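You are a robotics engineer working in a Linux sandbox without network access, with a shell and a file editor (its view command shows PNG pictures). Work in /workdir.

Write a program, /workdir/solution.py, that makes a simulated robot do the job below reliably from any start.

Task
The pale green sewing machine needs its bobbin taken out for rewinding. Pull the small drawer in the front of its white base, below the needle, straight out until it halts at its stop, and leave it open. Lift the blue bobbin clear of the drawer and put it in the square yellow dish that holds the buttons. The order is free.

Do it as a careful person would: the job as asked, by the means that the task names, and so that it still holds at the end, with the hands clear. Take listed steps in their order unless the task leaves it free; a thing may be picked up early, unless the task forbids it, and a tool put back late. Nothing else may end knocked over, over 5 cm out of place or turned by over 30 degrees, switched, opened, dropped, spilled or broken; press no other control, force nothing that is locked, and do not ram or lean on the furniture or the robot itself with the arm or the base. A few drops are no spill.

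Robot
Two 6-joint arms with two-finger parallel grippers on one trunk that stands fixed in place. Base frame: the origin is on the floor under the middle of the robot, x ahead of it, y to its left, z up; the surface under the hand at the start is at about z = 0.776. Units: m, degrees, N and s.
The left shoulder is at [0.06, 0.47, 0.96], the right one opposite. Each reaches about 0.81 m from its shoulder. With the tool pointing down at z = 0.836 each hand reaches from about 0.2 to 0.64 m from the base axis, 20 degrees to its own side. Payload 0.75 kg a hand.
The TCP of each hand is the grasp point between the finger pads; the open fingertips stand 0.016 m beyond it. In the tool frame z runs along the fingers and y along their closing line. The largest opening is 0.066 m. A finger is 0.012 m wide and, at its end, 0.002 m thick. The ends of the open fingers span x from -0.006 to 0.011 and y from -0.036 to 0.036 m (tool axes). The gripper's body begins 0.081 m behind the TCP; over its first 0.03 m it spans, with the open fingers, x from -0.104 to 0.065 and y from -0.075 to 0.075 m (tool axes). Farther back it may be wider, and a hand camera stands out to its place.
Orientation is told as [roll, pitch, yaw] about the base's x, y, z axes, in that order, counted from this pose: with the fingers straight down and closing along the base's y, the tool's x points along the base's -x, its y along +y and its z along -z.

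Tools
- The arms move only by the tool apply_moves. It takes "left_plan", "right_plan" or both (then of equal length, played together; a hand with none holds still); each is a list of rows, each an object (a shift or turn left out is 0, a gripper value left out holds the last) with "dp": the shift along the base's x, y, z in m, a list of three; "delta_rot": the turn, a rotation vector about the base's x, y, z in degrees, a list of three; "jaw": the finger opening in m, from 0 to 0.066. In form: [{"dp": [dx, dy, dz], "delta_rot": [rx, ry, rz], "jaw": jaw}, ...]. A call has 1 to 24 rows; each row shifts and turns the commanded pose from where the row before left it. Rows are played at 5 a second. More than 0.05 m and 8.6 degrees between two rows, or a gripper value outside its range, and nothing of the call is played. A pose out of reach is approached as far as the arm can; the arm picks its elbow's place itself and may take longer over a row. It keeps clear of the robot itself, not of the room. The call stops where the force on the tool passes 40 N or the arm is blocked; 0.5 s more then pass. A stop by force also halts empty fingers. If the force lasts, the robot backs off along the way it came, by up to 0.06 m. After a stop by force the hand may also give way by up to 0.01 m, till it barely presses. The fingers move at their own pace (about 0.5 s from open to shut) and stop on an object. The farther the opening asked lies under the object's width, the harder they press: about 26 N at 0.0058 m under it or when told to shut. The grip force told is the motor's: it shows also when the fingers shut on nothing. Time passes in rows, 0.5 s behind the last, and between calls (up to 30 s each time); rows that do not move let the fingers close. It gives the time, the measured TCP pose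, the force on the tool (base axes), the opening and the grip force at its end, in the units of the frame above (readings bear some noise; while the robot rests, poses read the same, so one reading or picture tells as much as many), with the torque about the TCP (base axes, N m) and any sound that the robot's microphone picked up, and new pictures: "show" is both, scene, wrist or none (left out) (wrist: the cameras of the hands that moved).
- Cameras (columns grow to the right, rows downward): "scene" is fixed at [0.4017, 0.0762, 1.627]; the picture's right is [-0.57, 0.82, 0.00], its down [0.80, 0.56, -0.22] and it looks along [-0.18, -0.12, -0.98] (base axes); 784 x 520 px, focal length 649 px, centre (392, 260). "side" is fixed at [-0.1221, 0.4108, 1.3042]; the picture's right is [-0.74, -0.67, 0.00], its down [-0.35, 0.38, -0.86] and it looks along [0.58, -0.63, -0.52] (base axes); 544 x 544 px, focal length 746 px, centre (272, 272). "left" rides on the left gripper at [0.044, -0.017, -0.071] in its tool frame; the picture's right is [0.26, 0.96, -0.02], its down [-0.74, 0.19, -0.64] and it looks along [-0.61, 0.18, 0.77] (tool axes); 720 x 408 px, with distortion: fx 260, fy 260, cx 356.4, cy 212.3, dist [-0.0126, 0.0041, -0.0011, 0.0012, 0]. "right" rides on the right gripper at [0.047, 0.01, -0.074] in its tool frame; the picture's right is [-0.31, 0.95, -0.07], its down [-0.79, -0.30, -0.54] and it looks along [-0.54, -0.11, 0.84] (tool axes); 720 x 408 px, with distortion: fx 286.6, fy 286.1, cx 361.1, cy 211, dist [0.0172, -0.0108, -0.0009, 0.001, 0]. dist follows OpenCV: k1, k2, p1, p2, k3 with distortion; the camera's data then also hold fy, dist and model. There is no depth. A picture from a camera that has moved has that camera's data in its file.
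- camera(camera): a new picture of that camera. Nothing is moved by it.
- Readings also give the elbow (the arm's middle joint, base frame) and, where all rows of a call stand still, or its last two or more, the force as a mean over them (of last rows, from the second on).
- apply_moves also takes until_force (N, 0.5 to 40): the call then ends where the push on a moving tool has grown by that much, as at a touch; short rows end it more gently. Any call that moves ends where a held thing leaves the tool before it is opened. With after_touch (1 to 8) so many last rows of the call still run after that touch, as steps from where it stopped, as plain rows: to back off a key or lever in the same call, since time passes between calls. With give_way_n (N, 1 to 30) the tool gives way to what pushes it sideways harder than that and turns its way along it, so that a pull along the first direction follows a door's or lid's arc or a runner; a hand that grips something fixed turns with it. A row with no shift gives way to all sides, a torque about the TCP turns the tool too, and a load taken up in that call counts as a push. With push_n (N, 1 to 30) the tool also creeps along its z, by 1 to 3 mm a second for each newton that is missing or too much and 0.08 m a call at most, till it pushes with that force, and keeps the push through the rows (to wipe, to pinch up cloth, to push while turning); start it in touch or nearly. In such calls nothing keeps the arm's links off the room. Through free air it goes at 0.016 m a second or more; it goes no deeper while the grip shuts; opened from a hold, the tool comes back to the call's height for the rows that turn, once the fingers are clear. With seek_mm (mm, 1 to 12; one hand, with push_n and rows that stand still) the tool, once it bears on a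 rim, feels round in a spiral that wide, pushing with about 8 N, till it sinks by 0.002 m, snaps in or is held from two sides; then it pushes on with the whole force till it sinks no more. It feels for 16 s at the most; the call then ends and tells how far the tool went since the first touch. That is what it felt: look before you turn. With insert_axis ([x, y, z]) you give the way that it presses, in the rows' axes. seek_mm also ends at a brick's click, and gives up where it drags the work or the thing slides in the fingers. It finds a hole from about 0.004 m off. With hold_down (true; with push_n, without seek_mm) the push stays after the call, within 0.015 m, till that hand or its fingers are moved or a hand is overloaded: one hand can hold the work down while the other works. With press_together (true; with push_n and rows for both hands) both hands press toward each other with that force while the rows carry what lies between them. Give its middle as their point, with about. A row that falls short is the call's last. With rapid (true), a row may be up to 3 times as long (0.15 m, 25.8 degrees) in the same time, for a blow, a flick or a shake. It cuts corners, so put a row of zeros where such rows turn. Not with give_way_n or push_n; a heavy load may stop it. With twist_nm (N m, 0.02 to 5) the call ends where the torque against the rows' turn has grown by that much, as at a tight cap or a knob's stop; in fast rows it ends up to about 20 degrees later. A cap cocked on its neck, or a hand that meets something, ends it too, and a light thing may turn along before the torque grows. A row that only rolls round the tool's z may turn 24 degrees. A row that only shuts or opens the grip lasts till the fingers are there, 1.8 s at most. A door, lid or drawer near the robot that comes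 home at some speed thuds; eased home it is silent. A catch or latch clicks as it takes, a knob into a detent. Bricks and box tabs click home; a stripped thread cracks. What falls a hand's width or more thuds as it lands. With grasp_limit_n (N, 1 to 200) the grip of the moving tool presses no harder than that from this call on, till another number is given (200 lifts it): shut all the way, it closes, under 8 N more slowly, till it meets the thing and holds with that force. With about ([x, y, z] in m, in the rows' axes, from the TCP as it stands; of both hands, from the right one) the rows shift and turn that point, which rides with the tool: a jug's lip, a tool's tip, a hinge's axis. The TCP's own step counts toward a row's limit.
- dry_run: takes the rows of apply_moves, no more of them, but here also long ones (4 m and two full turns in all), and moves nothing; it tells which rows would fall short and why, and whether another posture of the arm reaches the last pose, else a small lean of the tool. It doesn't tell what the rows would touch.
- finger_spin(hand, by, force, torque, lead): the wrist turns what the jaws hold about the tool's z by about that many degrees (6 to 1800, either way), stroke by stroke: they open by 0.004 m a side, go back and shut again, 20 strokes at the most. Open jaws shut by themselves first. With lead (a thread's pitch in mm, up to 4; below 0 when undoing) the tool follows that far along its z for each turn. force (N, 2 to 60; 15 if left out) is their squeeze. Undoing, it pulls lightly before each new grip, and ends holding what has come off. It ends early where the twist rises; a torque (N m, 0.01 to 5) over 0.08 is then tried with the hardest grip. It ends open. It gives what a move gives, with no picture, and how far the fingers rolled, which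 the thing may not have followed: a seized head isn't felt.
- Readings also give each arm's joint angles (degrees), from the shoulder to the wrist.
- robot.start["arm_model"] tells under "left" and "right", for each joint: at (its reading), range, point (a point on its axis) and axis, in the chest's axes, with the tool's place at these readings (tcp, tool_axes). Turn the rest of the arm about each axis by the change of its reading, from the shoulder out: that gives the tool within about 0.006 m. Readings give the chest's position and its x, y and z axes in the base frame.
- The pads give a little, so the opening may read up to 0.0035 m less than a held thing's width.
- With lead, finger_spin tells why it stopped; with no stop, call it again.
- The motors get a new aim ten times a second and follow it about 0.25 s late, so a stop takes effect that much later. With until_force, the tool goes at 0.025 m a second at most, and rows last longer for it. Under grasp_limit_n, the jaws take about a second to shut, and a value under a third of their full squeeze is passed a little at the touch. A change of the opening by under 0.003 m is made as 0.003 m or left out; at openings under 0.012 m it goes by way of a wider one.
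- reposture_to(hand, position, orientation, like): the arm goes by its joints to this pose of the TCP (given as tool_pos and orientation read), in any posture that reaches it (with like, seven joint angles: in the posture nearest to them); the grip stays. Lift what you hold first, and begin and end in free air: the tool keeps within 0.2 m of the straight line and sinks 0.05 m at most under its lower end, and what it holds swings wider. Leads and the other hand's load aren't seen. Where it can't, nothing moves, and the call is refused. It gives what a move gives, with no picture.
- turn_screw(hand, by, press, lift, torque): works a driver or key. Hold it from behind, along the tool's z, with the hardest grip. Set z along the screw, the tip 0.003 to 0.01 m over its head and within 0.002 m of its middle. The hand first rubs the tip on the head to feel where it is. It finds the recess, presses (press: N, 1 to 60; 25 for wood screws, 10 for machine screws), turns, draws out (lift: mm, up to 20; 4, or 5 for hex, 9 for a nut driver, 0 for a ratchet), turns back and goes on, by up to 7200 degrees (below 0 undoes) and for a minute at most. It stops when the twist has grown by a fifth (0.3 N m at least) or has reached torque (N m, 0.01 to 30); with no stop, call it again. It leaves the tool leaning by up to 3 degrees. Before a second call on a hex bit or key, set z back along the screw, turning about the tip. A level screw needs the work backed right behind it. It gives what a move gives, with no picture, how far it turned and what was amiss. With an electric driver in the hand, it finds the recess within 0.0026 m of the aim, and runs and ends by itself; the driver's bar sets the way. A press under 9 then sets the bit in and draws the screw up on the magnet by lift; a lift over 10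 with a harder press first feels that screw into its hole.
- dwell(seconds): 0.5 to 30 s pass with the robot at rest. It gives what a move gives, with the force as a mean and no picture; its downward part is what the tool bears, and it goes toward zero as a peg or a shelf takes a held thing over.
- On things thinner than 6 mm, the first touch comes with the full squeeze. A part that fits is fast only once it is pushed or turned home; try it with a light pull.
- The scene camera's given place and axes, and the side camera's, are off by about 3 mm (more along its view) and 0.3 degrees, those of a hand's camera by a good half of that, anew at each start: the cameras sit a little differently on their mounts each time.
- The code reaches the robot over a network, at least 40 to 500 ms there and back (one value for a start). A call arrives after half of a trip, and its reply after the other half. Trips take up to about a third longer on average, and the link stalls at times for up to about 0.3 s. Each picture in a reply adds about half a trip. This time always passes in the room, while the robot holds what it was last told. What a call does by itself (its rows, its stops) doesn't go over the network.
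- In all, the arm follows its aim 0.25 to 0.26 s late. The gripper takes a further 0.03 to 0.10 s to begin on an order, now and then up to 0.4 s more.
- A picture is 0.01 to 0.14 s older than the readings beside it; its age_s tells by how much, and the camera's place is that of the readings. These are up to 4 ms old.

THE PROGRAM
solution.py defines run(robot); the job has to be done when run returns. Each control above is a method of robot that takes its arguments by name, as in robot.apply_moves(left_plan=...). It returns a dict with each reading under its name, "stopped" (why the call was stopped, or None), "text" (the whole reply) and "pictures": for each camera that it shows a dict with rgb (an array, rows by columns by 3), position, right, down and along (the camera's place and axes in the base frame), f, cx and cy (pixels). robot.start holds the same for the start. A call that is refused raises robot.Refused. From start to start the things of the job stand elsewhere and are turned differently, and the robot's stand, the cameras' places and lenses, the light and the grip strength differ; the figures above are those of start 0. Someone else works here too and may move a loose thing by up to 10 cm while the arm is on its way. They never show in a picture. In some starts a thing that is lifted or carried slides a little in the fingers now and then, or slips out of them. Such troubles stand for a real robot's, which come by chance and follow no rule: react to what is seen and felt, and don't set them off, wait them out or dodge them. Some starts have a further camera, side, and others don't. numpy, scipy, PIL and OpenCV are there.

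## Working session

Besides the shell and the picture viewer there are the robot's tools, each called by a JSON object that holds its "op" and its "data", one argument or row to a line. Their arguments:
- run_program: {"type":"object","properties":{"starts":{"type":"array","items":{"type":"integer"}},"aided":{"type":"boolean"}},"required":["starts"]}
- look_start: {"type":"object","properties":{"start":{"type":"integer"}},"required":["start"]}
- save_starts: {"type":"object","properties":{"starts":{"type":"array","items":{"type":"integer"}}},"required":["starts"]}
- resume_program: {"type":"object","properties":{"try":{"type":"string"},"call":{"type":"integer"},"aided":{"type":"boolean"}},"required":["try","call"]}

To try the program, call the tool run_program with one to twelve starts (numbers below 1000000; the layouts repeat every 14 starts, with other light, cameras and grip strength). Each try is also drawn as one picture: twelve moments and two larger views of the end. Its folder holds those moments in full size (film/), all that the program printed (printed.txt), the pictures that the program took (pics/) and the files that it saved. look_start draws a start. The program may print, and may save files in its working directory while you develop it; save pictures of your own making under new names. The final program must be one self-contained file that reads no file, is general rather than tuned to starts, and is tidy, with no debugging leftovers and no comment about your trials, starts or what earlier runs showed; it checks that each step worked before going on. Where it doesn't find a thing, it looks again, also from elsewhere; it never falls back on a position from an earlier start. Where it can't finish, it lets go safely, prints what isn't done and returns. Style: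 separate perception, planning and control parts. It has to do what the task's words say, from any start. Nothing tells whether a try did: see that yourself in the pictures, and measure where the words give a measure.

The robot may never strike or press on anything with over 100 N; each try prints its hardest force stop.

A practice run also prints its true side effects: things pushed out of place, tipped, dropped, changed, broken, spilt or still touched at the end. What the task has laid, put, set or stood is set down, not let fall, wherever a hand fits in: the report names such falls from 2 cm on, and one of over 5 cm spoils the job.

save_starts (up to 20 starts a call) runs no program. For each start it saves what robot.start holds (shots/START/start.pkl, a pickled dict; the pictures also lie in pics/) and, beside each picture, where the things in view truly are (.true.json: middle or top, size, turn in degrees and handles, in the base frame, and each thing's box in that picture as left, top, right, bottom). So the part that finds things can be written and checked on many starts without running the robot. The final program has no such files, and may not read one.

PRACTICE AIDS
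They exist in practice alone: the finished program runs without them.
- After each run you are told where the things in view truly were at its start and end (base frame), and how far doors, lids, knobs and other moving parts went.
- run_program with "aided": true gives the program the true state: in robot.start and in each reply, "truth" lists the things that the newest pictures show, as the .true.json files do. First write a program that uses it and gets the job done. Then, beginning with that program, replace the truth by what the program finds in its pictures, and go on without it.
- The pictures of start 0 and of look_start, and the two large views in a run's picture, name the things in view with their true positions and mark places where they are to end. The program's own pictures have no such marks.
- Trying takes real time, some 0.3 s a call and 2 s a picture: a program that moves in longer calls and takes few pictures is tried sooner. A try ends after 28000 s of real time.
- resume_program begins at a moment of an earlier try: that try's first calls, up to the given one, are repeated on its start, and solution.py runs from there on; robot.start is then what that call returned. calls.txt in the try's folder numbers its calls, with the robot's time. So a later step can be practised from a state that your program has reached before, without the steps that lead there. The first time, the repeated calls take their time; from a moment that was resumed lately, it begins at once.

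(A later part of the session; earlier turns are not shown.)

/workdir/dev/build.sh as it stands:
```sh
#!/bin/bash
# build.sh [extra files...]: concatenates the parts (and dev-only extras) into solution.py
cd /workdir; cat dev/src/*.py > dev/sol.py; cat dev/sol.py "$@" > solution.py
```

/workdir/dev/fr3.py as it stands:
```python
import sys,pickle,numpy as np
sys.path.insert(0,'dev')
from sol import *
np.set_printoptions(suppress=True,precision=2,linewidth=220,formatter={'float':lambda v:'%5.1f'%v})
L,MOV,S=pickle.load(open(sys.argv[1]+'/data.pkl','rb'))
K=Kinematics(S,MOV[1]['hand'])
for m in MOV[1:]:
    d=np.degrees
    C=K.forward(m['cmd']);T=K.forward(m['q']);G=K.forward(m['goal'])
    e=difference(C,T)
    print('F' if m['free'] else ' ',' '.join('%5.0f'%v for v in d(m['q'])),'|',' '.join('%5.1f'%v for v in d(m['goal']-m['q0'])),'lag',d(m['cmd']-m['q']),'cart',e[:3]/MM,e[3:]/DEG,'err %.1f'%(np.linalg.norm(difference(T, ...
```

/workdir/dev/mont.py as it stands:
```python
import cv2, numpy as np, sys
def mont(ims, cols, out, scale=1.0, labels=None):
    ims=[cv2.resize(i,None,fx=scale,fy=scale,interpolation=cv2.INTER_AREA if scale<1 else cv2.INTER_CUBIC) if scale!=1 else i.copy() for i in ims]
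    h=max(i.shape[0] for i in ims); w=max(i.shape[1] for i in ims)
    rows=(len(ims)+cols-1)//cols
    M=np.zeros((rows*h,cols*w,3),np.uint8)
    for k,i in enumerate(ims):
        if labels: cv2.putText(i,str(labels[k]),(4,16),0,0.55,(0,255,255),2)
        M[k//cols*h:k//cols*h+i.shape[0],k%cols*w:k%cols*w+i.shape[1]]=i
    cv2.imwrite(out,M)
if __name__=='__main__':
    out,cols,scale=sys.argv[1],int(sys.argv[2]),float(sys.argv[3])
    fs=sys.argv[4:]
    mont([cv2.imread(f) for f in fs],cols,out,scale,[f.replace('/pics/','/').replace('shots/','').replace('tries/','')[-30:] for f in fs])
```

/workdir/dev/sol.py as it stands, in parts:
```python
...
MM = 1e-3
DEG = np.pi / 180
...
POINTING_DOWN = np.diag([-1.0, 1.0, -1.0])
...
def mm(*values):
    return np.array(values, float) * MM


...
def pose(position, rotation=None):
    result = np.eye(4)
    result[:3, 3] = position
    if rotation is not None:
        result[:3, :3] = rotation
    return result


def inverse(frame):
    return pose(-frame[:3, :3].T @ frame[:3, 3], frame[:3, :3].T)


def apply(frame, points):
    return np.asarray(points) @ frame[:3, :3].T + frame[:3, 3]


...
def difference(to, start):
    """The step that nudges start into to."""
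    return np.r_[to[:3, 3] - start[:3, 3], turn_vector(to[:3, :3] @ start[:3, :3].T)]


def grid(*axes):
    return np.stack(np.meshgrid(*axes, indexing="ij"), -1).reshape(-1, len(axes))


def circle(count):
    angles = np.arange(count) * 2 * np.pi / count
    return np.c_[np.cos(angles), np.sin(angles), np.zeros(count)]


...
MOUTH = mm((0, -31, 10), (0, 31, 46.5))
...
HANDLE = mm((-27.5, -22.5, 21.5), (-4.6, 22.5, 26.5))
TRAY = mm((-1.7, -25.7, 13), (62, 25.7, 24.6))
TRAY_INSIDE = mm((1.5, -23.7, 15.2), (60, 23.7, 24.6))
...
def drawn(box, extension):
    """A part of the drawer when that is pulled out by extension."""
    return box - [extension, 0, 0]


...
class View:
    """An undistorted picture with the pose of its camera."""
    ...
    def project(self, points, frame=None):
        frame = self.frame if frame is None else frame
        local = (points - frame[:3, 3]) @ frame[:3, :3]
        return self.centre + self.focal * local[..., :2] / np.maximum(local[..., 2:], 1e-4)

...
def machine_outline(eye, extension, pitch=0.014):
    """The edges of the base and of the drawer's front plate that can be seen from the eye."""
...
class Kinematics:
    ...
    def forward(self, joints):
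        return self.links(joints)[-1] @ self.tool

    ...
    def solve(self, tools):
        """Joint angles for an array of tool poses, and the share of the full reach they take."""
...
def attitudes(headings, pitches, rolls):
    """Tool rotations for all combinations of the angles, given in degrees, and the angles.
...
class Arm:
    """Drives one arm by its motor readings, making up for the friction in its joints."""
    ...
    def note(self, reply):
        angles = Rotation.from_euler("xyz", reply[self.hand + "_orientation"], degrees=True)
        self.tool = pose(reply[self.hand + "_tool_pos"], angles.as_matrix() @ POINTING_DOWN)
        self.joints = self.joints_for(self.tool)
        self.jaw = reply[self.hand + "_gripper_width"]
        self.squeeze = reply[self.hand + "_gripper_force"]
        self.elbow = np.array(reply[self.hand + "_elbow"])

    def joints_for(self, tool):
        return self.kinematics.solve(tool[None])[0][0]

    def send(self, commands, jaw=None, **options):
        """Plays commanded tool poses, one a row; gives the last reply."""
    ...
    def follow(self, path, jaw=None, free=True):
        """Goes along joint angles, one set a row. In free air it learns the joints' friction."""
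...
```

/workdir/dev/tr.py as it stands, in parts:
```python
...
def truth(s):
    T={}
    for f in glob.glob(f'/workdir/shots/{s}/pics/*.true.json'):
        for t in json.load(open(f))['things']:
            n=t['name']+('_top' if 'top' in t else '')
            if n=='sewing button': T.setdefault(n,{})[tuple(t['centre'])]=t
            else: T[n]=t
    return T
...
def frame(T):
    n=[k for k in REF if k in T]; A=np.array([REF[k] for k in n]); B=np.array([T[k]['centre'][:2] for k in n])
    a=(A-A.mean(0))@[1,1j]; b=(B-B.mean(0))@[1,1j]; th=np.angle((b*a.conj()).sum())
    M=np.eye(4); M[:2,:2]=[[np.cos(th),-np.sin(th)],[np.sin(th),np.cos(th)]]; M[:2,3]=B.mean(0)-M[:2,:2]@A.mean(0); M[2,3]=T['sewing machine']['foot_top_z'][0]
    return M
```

```bash
cd /workdir; python3 dev/fr3.py runs/007_start0 | cut -c3-125,165-
```

```text
   35    -2   126    -0    57    35 |  -0.2   6.1  12.6  -0.0 -20.5  -0.0 lag [ -0.2  -0.2   0.4   0.0  -0.5   0.1] cart [ rr 6.1
   36    -0   126     0    55    36 |   0.6   1.8  -0.3   0.2  -2.8   0.8 lag [ -0.1   0.0  -0.5   0.3  -0.6  -0.3] cart [ rr 2.7
   35    -7   129     0    59    35 |  -0.8  -7.6   2.3   0.0   4.7  -1.0 lag [ -0.2  -1.8   0.0   0.1   0.5  -0.2] cart [ rr 6.1
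   35    -7   130    -0    58    35 |  -0.4  -0.8   0.7  -0.1  -1.0  -0.5 lag [ -0.2  -1.8   0.2  -0.1  -0.3  -0.3] cart [ rr 2.9
   35    -7   130     0    57    34 |  -0.5   0.1   0.3   0.2  -0.8  -0.6 lag [ -0.2   0.2   0.1   0.3  -0.2  -0.3] cart [ rr 0.9
   36    -1   122    -0    59    36 |   1.8   6.1  -8.1   0.0   2.0   1.8 lag [  0.1   0.2  -0.8   0.3   0.3   0.1] cart [ rr 2.8
   35    -6   129     0    57    34 |  -1.7  -4.8   6.5   0.1  -2.2  -1.7 lag [ -0.1  -1.9   0.4  -0.1  -0.5  -0.1] cart [ rr 0.9
   35    -5   130    -0    56    35 |   0.6   0.2   0.9  -0.4  -1.3   0.7 lag [  0.3   0.1   0.0  -0.1  -0.3   0.1] cart [ rr 2.0
   35    -6   130     0    56    35 |  -0.0  -0.5   0.4   0.1  -0.1  -0.2 lag [  0.2  -1.8   0.1   0.2  -0.2  -0.1] cart [ rr 0.3
   36    -4   124     0    60    35 |   0.4   1.9  -6.5  -0.0   4.8   0.6 lag [  0.2   0.2  -1.0  -0.2   0.3   0.4] cart [ rr 2.6
   33    -2   124    -0    58    33 |  -2.6   1.8  -0.1  -0.3  -2.1  -2.3 lag [ -0.3   0.0  -0.6   0.1  -0.0  -0.1] cart [ rr 2.5
   33    -1   123     0    58    33 |  -0.2   1.0  -0.4   0.3  -0.2   0.0 lag [ -0.3   0.0  -0.6   0.2  -0.1   0.2] cart [ rr 2.2
   32    -1   123     0    58    33 |  -0.1   0.4  -0.3  -0.1   0.2  -0.0 lag [ -0.0  -0.1  -0.6  -0.2   0.2   0.2] cart [ rr 1.3
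   33    -6   126     0    60    33 |   1.0  -5.4   3.6  -0.0   1.5   0.9 lag [  0.3  -2.0   0.2  -0.2   0.1   0.3] cart [ rr 0.7
   35    -3   128    -0    56    35 |   2.1   2.3   1.5   0.0  -4.1   2.0 lag [  0.4  -0.1   0.2  -0.1  -0.4   0.4] cart [ rr 1.1
   36    -3   128     0    55    36 |   0.1   0.3  -0.0   0.1  -0.5   0.1 lag [  0.1  -0.0  -0.6   0.1  -0.1   0.1] cart [ rr 1.5
   36    -3   128    -0    55    36 |   0.0   0.3  -0.5  -0.1   0.2   0.0 lag [  0.3   0.1  -1.0  -0.1   0.6   0.2] cart [ rr 1.3
   62    24   101   -37    47    85 |  25.8  26.3 -26.5 -37.0  -8.6  49.8 lag [  0.3  -0.2  -0.8  -0.4  -0.3   0.1] cart [ rr 3.0
   63    20   105   -37    47    86 |   0.8  -3.5   3.4  -0.4   0.2   0.8 lag [  0.2  -2.2  -0.2  -0.2   0.2   0.1] cart [ rr 5.3
   62    23   105   -39    44    89 |  -0.8   2.2   0.5  -1.9  -3.4   2.3 lag [ -0.3  -0.4   0.1  -0.1  -0.6   0.1] cart [ rr 1.4
   62    23   105   -39    44    89 |   0.3   0.2  -0.3   0.2  -0.2   0.3 lag [  0.1  -0.5  -0.5   0.1  -0.4   0.1] cart [ rr 3.2
   62    24   104   -39    44    89 |  -0.0   0.5  -0.5  -0.0   0.2   0.1 lag [  0.0   0.0  -1.0  -0.3   0.4   0.2] cart [ rr 2.1
   62    26   100   -37    47    87 |   0.1   2.0  -4.4   1.2   1.9  -1.9 lag [  0.3  -0.3  -0.6  -0.4   0.2   0.2] cart [ rr 1.1
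   62    24    99   -36    48    84 |  -0.7  -2.1  -0.6   1.0   1.4  -2.6 lag [ -0.2  -2.3  -0.9  -0.1   0.1  -0.1] cart [ rr 4.6
   62    23   102   -37    46    86 |   0.1  -1.0   2.2  -1.3  -1.5   1.2 lag [  0.1  -2.5  -0.1   0.1  -0.0  -0.2] cart [ rr 2.7
   62    23   102   -37    47    86 |   0.2  -0.3   0.0   0.2   0.5   0.0 lag [  0.1  -2.5  -0.0   0.2   0.2  -0.1] cart [ rr 1.3
   61    21   105   -38    45    86 |  -1.4  -1.8   2.8  -0.5  -1.6  -0.2 lag [ -0.3  -2.4  -0.3   0.4   0.0  -0.6] cart [ rr 0.8
   62    21   101   -36    48    84 |   0.6  -0.2  -3.3   2.2   3.2  -2.6 lag [  0.2  -2.4  -0.7   0.1   0.1  -0.4] cart [ rr 1.0
   61    21   101   -35    49    82 |  -0.5   0.2  -0.9   0.4   0.4  -1.1 lag [ -0.2  -0.1  -1.0   0.1   0.5  -0.1] cart [ rr 1.2
   61    21   100   -35    49    82 |   0.1  -0.1  -0.1  -0.1   0.2   0.2 lag [  0.1  -2.4  -0.7  -0.2   0.2   0.3] cart [ rr 1.1
   61    21   103   -37    47    85 |   0.3   0.5   2.3  -1.5  -2.1   2.6 lag [  0.3  -0.1  -0.0  -0.2   0.1   0.5] cart [ rr 1.3
   61    25    97   -35    48    82 |  -0.5   3.7  -6.2   1.3   2.0  -2.4 lag [ -0.1  -0.1  -1.1   0.1   0.8  -0.3] cart [ rr 1.5
   60    25    98   -36    47    83 |  -0.7   0.3   0.7  -0.6  -0.9   0.0 lag [ -0.1  -0.1  -0.6   0.2   0.5  -0.3] cart [ rr 2.9
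   59    25    98   -36    47    82 |  -0.3  -0.3   0.1   0.3  -0.0  -0.5 lag [ -0.3  -2.7  -0.2   0.2  -0.2  -0.4] cart [ rr 1.7
   54    34    77    -8    75   127 |  -5.1   8.4 -19.9  27.6  26.9  44.8 lag [ -0.1  -0.4  -0.7  -0.1   0.2   0.2] cart [ rr 0.8
   54    30    82    -8    74   127 |   0.2  -4.4   5.2  -0.3  -1.1   0.0 lag [  0.4  -2.7   0.1  -0.3  -0.1   0.2] cart [ rr 1.6
   53    36    76    -9    74   126 |  -0.8   5.9  -6.1  -0.4   0.3  -1.0 lag [ -0.2  -0.4  -0.7  -0.1   0.4  -0.2] cart [ rr 1.9
   53    35    77    -9    73   126 |  -0.6  -0.2   0.8  -0.1  -0.8  -0.4 lag [ -0.2  -2.6  -0.2   0.1   0.0  -0.1] cart [ rr 1.2
   53    35    77    -9    74   126 |  -0.1  -0.1  -0.1   0.2   0.2   0.1 lag [ -0.1  -2.8  -0.5  -0.1  -0.0   0.3] cart [ rr 0.9
   55    31    82    -8    73   128 |   2.6  -4.6   5.2   0.1  -0.6   2.5 lag [  0.1  -2.7   0.1  -0.1  -0.2   0.0] cart [ rr 2.5
   55    32    84    -8    70   129 |  -0.1   1.5   1.4  -0.2  -2.8   0.2 lag [ -0.1  -0.1  -0.3  -0.3   0.1   0.1] cart [ rr 1.0
   55    32    83    -9    71   128 |  -0.2  -0.1  -0.8  -0.2   0.9  -0.6 lag [ -0.1  -2.4  -0.8  -0.0   0.2  -0.1] cart [ rr 2.7
   55    32    83    -9    71   128 |  -0.0  -0.2   0.8   0.2  -0.5   0.2 lag [ -0.1  -2.7   0.1   0.2  -0.4   0.2] cart [ rr 1.8
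   55    32    78    -8    76   127 |   0.2   0.9  -6.4   0.5   5.2  -0.9 lag [  0.2  -0.1  -1.3   0.0   0.7  -0.0] cart [ rr 2.4
   55    36    76    -9    74   127 |  -0.4   3.2  -1.6  -0.2  -1.6   0.2 lag [ -0.2  -0.1  -1.2  -0.0   0.2   0.2] cart [ rr 1.2
   55    37    74    -9    74   127 |  -0.3   1.4  -1.7   0.2   0.6  -0.4 lag [ -0.4  -0.1  -1.2   0.4   0.6  -0.3] cart [ rr 0.6
   54    37    75    -8    75   127 |  -0.0  -0.1   0.1   0.2   0.1   0.0 lag [ -0.1  -2.5  -0.2   0.1   0.1  -0.0] cart [ rr 3.5
   53    35    77    -9    74   126 |  -0.9  -1.7   2.1  -0.4  -1.2  -0.9 lag [ -0.2  -2.6  -0.1  -0.0  -0.1  -0.2] cart [ rr 1.9
   54    31    81    -8    73   127 |   0.7  -3.2   3.5   0.3  -0.2   0.7 lag [  0.2  -2.5  -0.0  -0.0  -0.1   0.1] cart [ rr 2.5
   54    32    79    -9    74   127 |  -0.2   0.9  -1.6  -0.3   1.0  -0.4 lag [ -0.2   0.1  -1.3  -0.2   0.6  -0.2] cart [ rr 1.7
   53    32    79    -9    74   126 |  -0.1  -0.0   0.3   0.0  -0.3  -0.3 lag [ -0.3  -0.9   0.3  -0.2  -0.4  -0.3] cart [ rr 1.8
   54    31    83     2    57    -7 |   0.6  -0.9   3.0   9.9 -17.6 -132.9 lag [  0.1  -2.4  -0.3  -0.1  -0.4  -0.3] cart [err 4.9
   53    31    87     1    53    -8 |  -0.9  -0.8   4.0  -0.2  -3.7  -0.8 lag [ -0.1  -2.8   0.2  -0.1  -0.7   0.1] cart [ rr 3.0
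   53    32    79     1    60    -7 |   0.1   1.4  -7.7   0.0   5.8   0.4 lag [  0.1  -0.2  -1.0   0.0   0.2  -0.0] cart [ rr 1.2
   54    32    80     1    58    -6 |   0.6  -0.3   1.4  -0.1  -1.5   0.3 lag [  0.1  -2.4  -0.3   0.1  -0.1  -0.0] cart [ rr 1.2
   54    32    80     1    58    -7 |  -0.1   0.3  -0.7   0.3   0.6  -0.2 lag [ -0.3  -0.1  -1.0   0.1   0.3  -0.1] cart [ rr 0.6
   54    33    76     1    60    -7 |  -0.4   1.6  -4.0  -0.2   2.3  -0.3 lag [ -0.2   0.1  -1.5  -0.0   0.6  -0.2] cart [ rr 1.9
   56    30    84     1    56    -5 |   2.1  -2.9   7.6  -0.2  -4.7   2.2 lag [  0.2  -2.5  -0.2  -0.1  -0.3   0.1] cart [ rr 1.3
   55    29    85     1    56    -5 |  -0.4  -0.9   0.9   0.2   0.1  -0.5 lag [ -0.3  -2.4  -0.3   0.4   0.4  -0.3] cart [ rr 1.6
   56    29    84     1    57    -5 |   0.1  -0.0  -0.2   0.2   0.3   0.0 lag [  0.2  -2.5  -0.5   0.1  -0.1   0.2] cart [ rr 4.5
   53    33    80     2    57    -8 |  -2.5   3.6  -3.6   0.3   0.3  -2.6 lag [ -0.2  -0.2  -0.9   0.1   0.2   0.0] cart [ rr 1.9
   53    35    78     1    57    -7 |   0.2   1.4  -1.5  -0.2   0.3   0.4 lag [  0.1  -0.2  -0.8   0.1  -0.1  -0.0] cart [ rr 0.9
   53    34    78     1    58    -8 |  -0.7  -0.2   0.0   0.4   0.1  -0.8 lag [ -0.3  -2.6  -0.2   0.4  -0.2  -0.3] cart [ rr 0.4
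   52    34    78     1    58    -8 |  -0.3  -0.2   0.2   0.2  -0.2  -0.3 lag [ -0.4  -2.7  -0.1   0.5  -0.4  -0.4] cart [ rr 0.9
   54    34    79     1    57    -7 |   1.2   0.1   0.7  -0.1  -0.9   1.3 lag [  0.2  -0.5  -0.3  -0.3  -0.2   0.0] cart [ rr 1.4
   53    32    83     1    55    -7 |  -0.6  -2.7   4.5   0.1  -1.8  -0.8 lag [ -0.4  -2.6   0.1   0.4  -0.5  -0.5] cart [ rr 1.5
   53    31    84     2    55    -8 |  -0.2  -0.7   1.1   0.1  -0.3  -0.3 lag [ -0.3  -2.6  -0.0   0.5  -0.3  -0.5] cart [ rr 0.5
   53    31    84     2    55    -8 |   0.1   0.3  -0.5  -0.0   0.3  -0.0 lag [  0.1  -0.1  -1.0   0.4   0.4  -0.3] cart [ rr 1.0
   61    43    60    -9    72    63 |   7.5  12.0 -23.3 -10.7  16.6  71.0 lag [  0.2  -0.4  -0.5  -0.3  -0.1   0.4] cart [ rr 0.9
   61    45    57    -9    74    63 |   0.5   1.8  -6.3   0.1   4.3   0.1 lag [  0.8   0.1  -3.8   0.0   2.0   0.3] cart [ rr 14.5
   61    46    55    -9    75    63 |   0.6   1.3  -3.6  -0.4   1.5   0.0 lag [  1.1   0.2  -3.2  -0.3   1.6   0.2] cart [ rr 10.0
   60    46    58    -9    72    62 |  -0.5  -0.2   0.8  -0.0  -1.4  -0.9 lag [  0.1  -2.3  -2.4  -0.2   1.1   0.1] cart [ rr 11.7
   60    45    61    -9    70    62 |   0.1  -0.7   1.7  -0.1  -1.5   0.6 lag [  0.6  -2.5  -2.0  -0.3   1.0   0.3] cart [ rr 7.8
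   61    42    61    -9    73    63 |   0.2  -2.7  -1.0   0.1   3.3   0.1 lag [  0.4  -2.1  -3.3   0.1   1.7   0.0] cart [ rr 7.1
   62    41    64    -9    71    64 |   1.1  -0.4   1.5  -0.4  -1.2   1.6 lag [  0.5  -2.3  -2.1  -0.3   1.0   0.5] cart [ rr 5.8
   63    41    65    -9    70    66 |   0.4  -0.0   0.9  -0.2  -1.1   1.4 lag [  0.5  -2.2  -2.3  -0.4   1.3   0.4] cart [ rr 2.4
   63    41    65    -9    70    66 |   0.0   0.5  -0.8  -0.1   0.4   0.1 lag [  0.5   0.6  -3.5  -0.4   1.8   0.3] cart [ rr 2.6
   59    44    58    -8    74    62 |  -3.3   3.1  -8.4   0.4   4.6  -4.2 lag [  0.0   0.9  -4.4  -0.1   2.5  -0.2] cart [ rr 3.3
   59    42    65    -9    68    62 |  -0.0  -1.2   6.7  -0.8  -5.3   0.5 lag [  0.3  -2.3  -2.3  -0.2   1.3   0.3] cart [ rr 3.1
   60    43    63    -9    70    63 |   0.6   0.1  -0.9   0.1   0.9   0.1 lag [  0.5   0.2  -3.0  -0.1   1.6   0.1] cart [ rr 3.7
   60    42    64    -9    69    63 |   0.1  -0.1   0.5  -0.6  -0.7  -0.0 lag [  0.4  -2.2  -2.5  -0.2   1.4  -0.1] cart [ rr 2.6
   61    45    57    -9    74    62 |   0.3   2.3  -7.1   0.3   5.1  -0.4 lag [  0.5   0.5  -3.9   0.1   2.0  -0.0] cart [ rr 6.5
   61    42    61    -9    72    63 |   0.1  -2.4   3.0  -0.4  -1.2   0.6 lag [  0.4  -1.9  -3.0  -0.2   1.5   0.3] cart [ rr 3.6
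   61    41    62    -9    72    64 |   0.3  -0.3   1.1  -0.1  -0.5   0.6 lag [  0.5  -1.9  -3.1  -0.2   1.7   0.2] cart [ rr 1.8
   61    41    62    -9    72    64 |  -0.1   0.2  -0.7   0.1   0.7  -0.1 lag [  0.0   0.8  -4.3   0.1   2.5  -0.1] cart [ rr 3.1
```

```bash
cd /workdir
cat > dev/job_t1.py <<'E'

import pickle
def run(robot):
    np.set_printoptions(suppress=True,precision=2,linewidth=200,formatter={'float':lambda v:'%5.2f'%v})
    S=robot.start; out=open('log.txt','w')
    A=Arm(robot,'left')
    q=A.joints_for(pose([0.3,0.3,1.0],POINTING_DOWN))
    r=robot.reposture_to(hand='left',position=[0.3,0.3,1.0],orientation=[0,0,0],like=np.degrees(np.insert(q,2,0)).tolist())
    A.note(r); A.command=pose([0.3,0.3,1.0],POINTING_DOWN)
    A.lead=np.array([[-.2,-2.5,-.8,-.2,-.3,-.2],[.2,-.2,0,.2,.3,.2]])*DEG
    rng=np.random.default_rng(0)
    def raw(T,step):
        q1=A.joints_for(T); n=int(max(np.linalg.norm(T[:3,3]-A.tool[:3,3])/step,np.abs(q1-A.joints).max()/(3*DEG)))+2
        t=np.sin(np.linspace(0,1,n+1)[1:]*np.pi/2); Ts=np.array([pose(A.tool[:3,3]*(1-k)+T[:3,3]*k,A.kinematics.forward(A.joints*(1-k)+q1*k)[:3,:3]) for k in t])
        Q,s=A.kinematics.solve(Ts); q0=A.joints; A.follow(Q,None,False)
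        print('move',np.degrees(Q[-1]-q0),file=out)
        for k in range(4):
            print('    ',np.degrees(A.joints_for(A.command)-A.joints),difference(A.tool,T)[:3]/MM,file=out)
            if k<2: r=A.send([A.command]*(2+4*k))
            if k==2: A.note(robot.dwell(seconds=3))
        return r
    for hd,pi,p in [(20,10,(0.36,0.1,0.87))]:
        R=attitudes([hd],[pi],[0])[0][0]; r=raw(pose(p,R),0.02)
        for k in range(12):
            s=[15,15,5,2][k%4]*MM
            raw(pose((np.array(p) if k%4<2 else A.tool[:3,3])+rng.uniform(-s,s,3),R),0.005)
    print(r['text'],file=out)
E
dev/build.sh dev/job_t1.py
```

```text
(no output)
```

{"op": "run_program", "data": {
  "starts": [0],
  "aided": true
}}

```text
start 0: the program ran to its end; ended at 121 s after 53 calls; force stops 0; side effects: none; picture: runs/008_start0/film.png
truly, at the start (base frame, m): sewing machine bobbin drawer middle [0.47, 0.084, 0.795], slid to 0.0 (shut 0.0, open 0.055); fitted bobbin middle [0.478, 0.096, 0.796], turned 30.0 degrees; button saucer top [0.369, -0.096, 0.779], turned 180.0 degrees; sewing machine start button middle [0.489, -0.16, 0.876], slid to -0.0 (shut 0.0, open 0.003); sewing machine power switch middle [0.482, -0.215, 0.872], turned to -0.0 degrees (shut 0.0, open 36.0); sewing machine bobbin winder middle [0.559, -0.175, 1.053], slid to 0.0 (shut 0.0, open 0.02); sewing button middle [0.344, -0.119, 0.782], turned 180.0 degrees; button saucer middle [0.369, -0.096, 0.786], turned 180.0 degrees; sewing button middle [0.344, -0.069, 0.782], turned 180.0 degrees; sewing button middle [0.394, -0.122, 0.782], turned 180.0 degrees; sewing machine middle [0.547, -0.04, 0.918], turned -90.0 degrees; sewing button middle [0.395, -0.072, 0.782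], turned 180.0 degrees; sewing machine needle bar middle [0.541, 0.084, 0.893], slid to -0.0 (shut 0.0, open 0.012); sewing machine hand wheel middle [0.553, -0.259, 0.986], turned to 0.0 degrees (shut 0.0, open 360.0); sewing machine presser foot middle [0.562, 0.127, 0.892], slid to 0.0 (shut 0.0, open 0.012); denim patch middle [0.436, 0.322, 0.777], its own corners [[0.515, 0.258, 0.778], [0.498, 0.395, 0.777], [0.361, 0.383, 0.777], [0.378, 0.247, 0.778]], 100% lying open
truly, at the end (base frame, m): sewing machine bobbin drawer middle [0.47, 0.084, 0.795], slid to 0.0 (shut 0.0, open 0.055); fitted bobbin middle [0.478, 0.096, 0.796], turned 30.0 degrees; button saucer top [0.369, -0.096, 0.779], turned 180.0 degrees; sewing machine needle bar middle [0.541, 0.084, 0.893], slid to -0.0 (shut 0.0, open 0.012); sewing machine presser foot middle [0.562, 0.127, 0.892], slid to 0.0 (shut 0.0, open 0.012); sewing button middle [0.344, -0.069, 0.782], turned 180.0 degrees; sewing button middle [0.395, -0.072, 0.782], turned 180.0 degrees; sewing machine start button middle [0.489, -0.16, 0.876], slid to -0.0 (shut 0.0, open 0.003); button saucer middle [0.369, -0.096, 0.786], turned 180.0 degrees; sewing machine power switch middle [0.482, -0.215, 0.872], turned to -0.0 degrees (shut 0.0, open 36.0); sewing machine bobbin winder middle [0.559, -0.175, 1.053], slid to 0.0 (shut 0.0, open 0.02); sewing button middle [0.344, -0.119, 0.782], turned 180.0 degrees; sewing button middle [0.394, -0.122, 0.782], turned 180.0 degrees; sewing machine middle [0.547, -0.04, 0.918], turned -90.0 degrees; denim patch middle [0.436, 0.322, 0.777], its own corners [[0.515, 0.258, 0.778], [0.498, 0.395, 0.777], [0.361, 0.383, 0.777], [0.378, 0.247, 0.778]], 100% lying open; sewing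 machine hand wheel middle [0.553, -0.259, 0.986], turned to 0.0 degrees (shut 0.0, open 360.0)
truly, parts that move: sewing machine bobbin drawer slides from 0 (shut) to 55 (open) mm: 0 at the start, 0 to 0 on the way, 0 at the end; sewing machine start button slides from 0 (shut) to 3 (open) mm: -0 at the start, -0 to -0 on the way, -0 at the end; sewing machine power switch turns from 0 (shut) to 36 (open) degrees: -0 at the start, -0 to -0 on the way, -0 at the end; sewing machine bobbin winder slides from 0 (shut) to 20 (open) mm: 0 at the start, 0 to 0 on the way, 0 at the end; sewing machine needle bar slides from 0 (shut) to 12 (open) mm: -0 at the start, -0 to -0 on the way, -0 at the end; sewing machine hand wheel turns from 0 (shut) to 360 (open) degrees: 0 at the start, 0 to 0 on the way, 0 at the end; sewing machine presser foot slides from 0 (shut) to 12 (open) mm: 0 at the start, 0 to 0 on the way, 0 at the end
```

```bash
cd /workdir; cat runs/008_start0/log.txt
```

```text
move [19.35 37.59 -26.47 -10.87 -15.19 44.33]
     [ 0.22 -0.35 -0.65 -0.21 -0.30  0.22] [ 0.50 -0.40 -0.50]
     [ 0.22 -0.35 -0.65 -0.21 -0.30  0.22] [ 0.50 -0.40 -0.50]
     [ 0.23 -0.36 -0.63 -0.21 -0.30  0.24] [ 0.60 -0.40 -0.50]
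     [ 0.23 -0.36 -0.63 -0.21 -0.30  0.24] [ 0.60 -0.40 -0.50]
move [ 0.11  2.41 -1.38 -0.11 -0.99  0.33]
     [ 0.13 -0.24 -0.67 -0.24 -0.28  0.26] [-0.11 -0.99  0.27]
     [ 0.13 -0.26 -0.65 -0.24 -0.29  0.26] [-0.11 -1.09  0.27]
     [ 0.13 -0.26 -0.65 -0.24 -0.29  0.26] [-0.11 -1.09  0.27]
     [ 0.13 -0.26 -0.65 -0.24 -0.29  0.26] [-0.11 -1.09  0.27]
move [ 0.68 -6.41  5.49  0.04  1.14  0.60]
     [ 0.14 -2.42  0.13  0.09  0.12  0.23] [ 0.00 -0.30  1.32]
     [ 0.15 -2.40  0.11  0.09  0.11  0.24] [ 0.00 -0.20  1.42]
     [ 0.15 -2.39  0.12  0.09  0.10  0.25] [ 0.00 -0.20  1.52]
     [ 0.13 -2.38  0.10  0.09  0.10  0.23] [-0.10 -0.20  1.52]
move [-0.32 -0.24  0.29  0.11 -0.07 -0.25]
     [-0.33 -2.60  0.39  0.26 -0.45 -0.11] [ 0.23 -1.79  1.16]
     [-0.33 -2.60  0.39  0.26 -0.45 -0.11] [ 0.23 -1.79  1.16]
     [-0.33 -2.60  0.39  0.26 -0.45 -0.11] [ 0.23 -1.79  1.16]
     [-0.33 -2.60  0.39  0.26 -0.45 -0.11] [ 0.23 -1.79  1.16]
move [-0.30  0.24  0.01  0.07 -0.15 -0.09]
     [-0.41 -0.14 -0.18  0.32 -0.16 -0.15] [-2.54  1.34 -2.21]
     [-0.41 -0.14 -0.18  0.32 -0.16 -0.15] [-2.54  1.34 -2.21]
     [-0.41 -0.14 -0.18  0.32 -0.16 -0.15] [-2.54  1.34 -2.21]
     [-0.41 -0.14 -0.18  0.32 -0.16 -0.15] [-2.54  1.34 -2.21]
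move [-0.70  6.50 -10.14  0.42  3.13 -1.09]
     [-0.36 -0.23 -1.01  0.37  0.33 -0.47] [-1.22  0.29 -1.19]
     [-0.36 -0.23 -1.01  0.37  0.33 -0.47] [-1.22  0.29 -1.19]
     [-0.36 -0.23 -1.01  0.37  0.33 -0.47] [-1.22  0.29 -1.19]
     [-0.35 -0.24 -0.99  0.37  0.32 -0.46] [-1.12  0.29 -1.19]
move [ 0.16 -5.26  9.95 -0.30 -4.76  1.08]
     [ 0.26 -2.57  0.11 -0.24 -0.17  0.09] [ 0.83 -0.60 -0.04]
     [ 0.26 -2.57  0.11 -0.24 -0.17  0.09] [ 0.83 -0.60 -0.04]
     [ 0.26 -2.57  0.11 -0.24 -0.17  0.09] [ 0.83 -0.60 -0.04]
     [ 0.26 -2.57  0.11 -0.24 -0.17  0.09] [ 0.83 -0.60 -0.04]
move [ 0.28  0.42  0.30 -0.12 -0.50  0.26]
     [ 0.25 -0.13 -0.08 -0.28  0.11  0.29] [ 0.60 -0.83  0.22]
     [ 0.25 -0.13 -0.08 -0.28  0.11  0.29] [ 0.60 -0.83  0.22]
     [ 0.24 -0.12 -0.09 -0.28  0.11  0.27] [ 0.50 -0.83  0.22]
     [ 0.24 -0.12 -0.09 -0.28  0.11  0.27] [ 0.50 -0.83  0.22]
move [ 0.15 -0.06 -0.02 -0.07  0.50  0.17]
     [ 0.26 -2.40 -0.29 -0.24  0.64  0.35] [ 0.70 -0.58 -0.89]
     [ 0.26 -2.40 -0.29 -0.24  0.64  0.35] [ 0.70 -0.58 -0.89]
     [ 0.26 -2.40 -0.29 -0.24  0.64  0.35] [ 0.70 -0.58 -0.89]
     [ 0.26 -2.40 -0.29 -0.24  0.64  0.35] [ 0.70 -0.58 -0.89]
move [-0.60  1.83 -7.02  0.48  5.21 -1.58]
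     [-0.19 -0.17 -0.99  0.07  0.59  0.13] [-0.36 -0.21 -0.72]
     [-0.19 -0.17 -0.99  0.07  0.59  0.13] [-0.36 -0.21 -0.72]
     [-0.19 -0.17 -0.99  0.07  0.59  0.13] [-0.36 -0.21 -0.72]
     [-0.19 -0.17 -0.99  0.07  0.59  0.13] [-0.36 -0.21 -0.72]
move [-1.72  0.68  0.87 -0.22 -1.68 -1.05]
     [-0.12 -0.20 -0.12 -0.34 -0.06  0.12] [ 0.17  0.03 -0.61]
     [-0.12 -0.20 -0.12 -0.34 -0.06  0.12] [ 0.17  0.03 -0.61]
     [-0.12 -0.20 -0.12 -0.34 -0.06  0.12] [ 0.17  0.03 -0.61]
     [-0.12 -0.20 -0.12 -0.34 -0.06  0.12] [ 0.17  0.03 -0.61]
move [-0.04  0.72 -0.46 -0.17 -0.15  0.27]
     [-0.23 -0.15 -1.02  0.08  0.18 -0.20] [ 0.62 -0.29 -0.45]
     [-0.18 -0.19 -0.94 -0.03  0.13 -0.10] [ 0.72 -0.39 -0.45]
     [-0.18 -0.19 -0.94 -0.03  0.13 -0.10] [ 0.72 -0.39 -0.45]
     [-0.18 -0.19 -0.94 -0.03  0.13 -0.10] [ 0.72 -0.39 -0.45]
move [-0.14  0.32 -0.43  0.17  0.38 -0.43]
     [-0.33 -0.23 -0.86  0.43  0.40 -0.55] [-0.29 -0.30 -0.44]
     [-0.33 -0.23 -0.86  0.43  0.40 -0.55] [-0.29 -0.30 -0.44]
     [-0.33 -0.23 -0.86  0.43  0.40 -0.55] [-0.29 -0.30 -0.44]
     [-0.33 -0.23 -0.86  0.43  0.40 -0.55] [-0.29 -0.30 -0.44]
time: 9.1
left_tool_pos: [0.3606, 0.0996, 0.8695]
left_orientation: [0.0, -10.0, 20.0]
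left_ft_force: [-8.4, 13.5, 1.9]
left_mean force: [-8.53, 13.14, 1.92]
left_moment: [0.25, 0.24, 0.09]
left_gripper_width: 0.0659
left_gripper_force: 0.1
left_joint angles: [55.0, 28.6, 0.0, 86.7, -10.9, 62.5, 79.8]
left_elbow: [0.1731, 0.3088, 1.195]
right_tool_pos: [0.3386, -0.1021, 1.0145]
right_orientation: [-0.4, 0.4, 0.0]
right_ft_force: [6.3, 7.2, 4.8]
right_mean force: [6.12, 8.35, 4.9]
right_moment: [-0.3, 0.19, -0.03]
right_gripper_width: 0.0659
right_gripper_force: 0.0
right_joint angles: [52.8, 21.1, 0.0, 69.6, 0.1, 89.9, 52.7]
right_elbow: [0.1591, -0.3401, 1.2181]
left joints allow a turn about the tool's z of: [250.0, -90.0]
chest position: [0.0001, 0.0001, 0.96]
chest axes: [[1.0, 0.0, 0.0], [0.0, 1.0, 0.0], [0.0, 0.0, 1.0]]
```

```bash
cd /workdir; cat > dev/ov2.py <<'E'
import pickle,sys,cv2
sys.path.insert(0,'/workdir/dev')
from mont import mont
from sol import *
B={0:(26,12),1:(35,-10),3:(36,9)}
ims=[];lab=[]
for s in (0,1,3):
    L,MOV,S=pickle.load(open(f'runs/006_start{s}/data.pkl','rb'))
    for l in L:
        if l['tag'][:3] not in('top','low'): continue
        v=View(l['pic'],l['frame']); c=v.project(mm(B[s][0]-55,B[s][1],22))
        k=3; M=np.array([[k,0,-k*(c[0]-45)],[0,k,-k*(c[1]-45)]])
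        ims.append(cv2.warpAffine(v.rgb[...,::-1].astype(np.uint8),M,(270,270),flags=cv2.INTER_CUBIC)); lab.append(f"{s}{l['tag']}")
mont(ims,6,'dev/a.png',1,lab)
E
python3 dev/ov2.py; python3 - <<'E'
import sys; sys.path.insert(0,'/workdir/dev')
from tr import *; from sol import *
for s in range(14):
    for k in (0,14,28,42):
        T=truth(s+k)
        if 'button saucer' in T: break
    M=frame(T); d=np.array(T['button saucer']['centre']); b=apply(M,mm(-25,0,20))
    print(s,(apply(inverse(M),d)*1000).round(), d, 'L: bobbin %.2f dish %.2f   R: bobbin %.2f dish %.2f'%tuple(np.linalg.norm((p-sh)[:2]) for sh in ([.06,.47,0],[.06,-.47,0]) for p in (b,d)))
E
```

```text
0 [ -83. -180.   10.] [ 0.369 -0.096  0.786] L: bobbin 0.53 dish 0.64   R: bobbin 0.66 dish 0.49
1 [ -81. -320.   11.] [ 0.354 -0.427  0.798] L: bobbin 0.70 dish 0.94   R: bobbin 0.53 dish 0.30
2 [-103.  -92.   10.] [0.336 0.06  0.8  ] L: bobbin 0.47 dish 0.49   R: bobbin 0.72 dish 0.60
3 [-70. -99.  10.] [0.455 0.433 0.797] L: bobbin 0.45 dish 0.40   R: bobbin 1.09 dish 0.99
4 [-103. -120.   11.] [ 0.338 -0.102  0.792] L: bobbin 0.59 dish 0.64   R: bobbin 0.60 dish 0.46
5 [ -82. -262.   11.] [ 0.35  -0.195  0.783] L: bobbin 0.55 dish 0.73   R: bobbin 0.65 dish 0.40
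6 [-103. -221.   10.] [ 0.458 -0.209  0.786] L: bobbin 0.66 dish 0.79   R: bobbin 0.68 dish 0.48
7 [ -85. -251.   11.] [ 0.41  -0.177  0.791] L: bobbin 0.56 dish 0.74   R: bobbin 0.67 dish 0.46
8 [ -74. -216.   10.] [ 0.43  -0.138  0.782] L: bobbin 0.56 dish 0.71   R: bobbin 0.68 dish 0.50
9 [-102. -185.    9.] [ 0.38  -0.114  0.782] L: bobbin 0.55 dish 0.67   R: bobbin 0.67 dish 0.48
10 [ -98. -239.   10.] [ 0.418 -0.226  0.788] L: bobbin 0.63 dish 0.78   R: bobbin 0.65 dish 0.43
11 [-102. -161.   10.] [ 0.345 -0.064  0.793] L: bobbin 0.52 dish 0.61   R: bobbin 0.67 dish 0.50
12 [ -93. -142.    9.] [ 0.409 -0.21   0.787] L: bobbin 0.67 dish 0.76   R: bobbin 0.58 dish 0.44
13 [ -95. -170.   10.] [ 0.405 -0.208  0.789] L: bobbin 0.64 dish 0.76   R: bobbin 0.59 dish 0.43
```

View /workdir/dev/a.png

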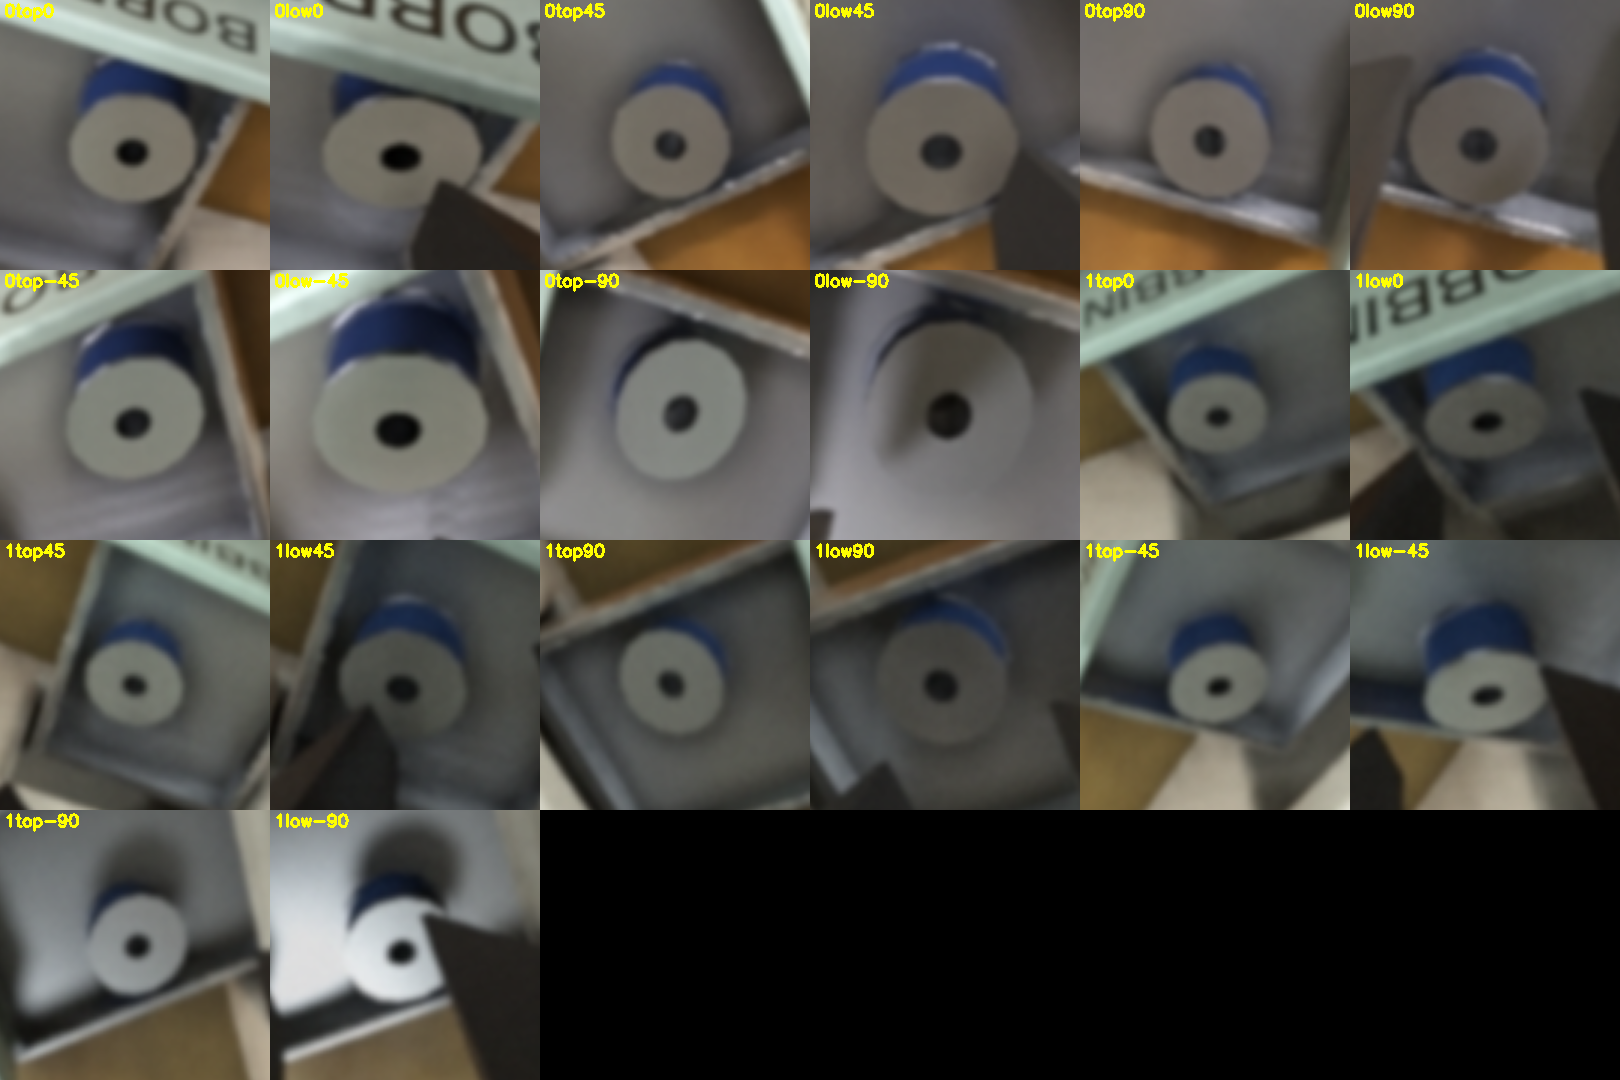

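```bash
cd /workdir; cat > dev/ov3.py <<'E'
import pickle,sys,cv2
sys.path.insert(0,'/workdir/dev')
from mont import mont
from sol import *
def wire(box):
    c=grid(*box.T); return [(a,b) for i,a in enumerate(c) for b in c[:i] if (a!=b).sum()==1]
def crop(v,c,half,k):
    M=np.array([[k,0,-k*(c[0]-half[0])],[0,k,-k*(c[1]-half[1])]])
    im=cv2.warpAffine((255*(v.rgb[...,::-1]/255)**.8).astype(np.uint8),M,(int(2*k*half[0]),int(2*k*half[1])),flags=cv2.INTER_CUBIC)
    return im,lambda P:(v.project(P)@M[:,:2].T+M[:,2])
def dots(im,px,col,r=1):
    for p in px.reshape(-1,2): 
        if np.abs(p).max()<5000: cv2.circle(im,tuple((p*16).round().astype(int).tolist()),int(r*16),col,-1,cv2.LINE_AA,4)
if __name__=='__main__':
  ims=[];lab=[]
  for s,tags in ((0,('hover','top0','top45','low45','top90','low-45')),(1,('open','top45','top-90'))):
    L,MOV,S=pickle.load(open(f'runs/006_start{s}/data.pkl','rb'))
    for l in L:
        if l['tag'] not in tags: continue
        e=l['e']; v=View(l['pic'],l['frame']); im,P=crop(v,v.project(mm(-e*600,0,30)),(115,95),2.6)
        o=machine_outline(v.eye,e); dots(im,P(o.points),(0,0,255),1.3)
        for b,col in((TRAY,(0,255,0)),(TRAY_INSIDE,(255,255,0)),(HANDLE,(255,0,255))):
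            for a,c in wire(drawn(b,e)): dots(im,P(np.linspace(a,c,12)),col,.7)
        for a,c in wire(MOUTH): dots(im,P(np.linspace(a,c,12)),(0,255,255),.7)
        ims.append(im); lab.append(f"{s}{l['tag']} {e*1000:.1f}")
  mont(ims,3,'dev/a.png',1,lab)
E
python3 dev/ov3.py
```

```text
(no output)
```

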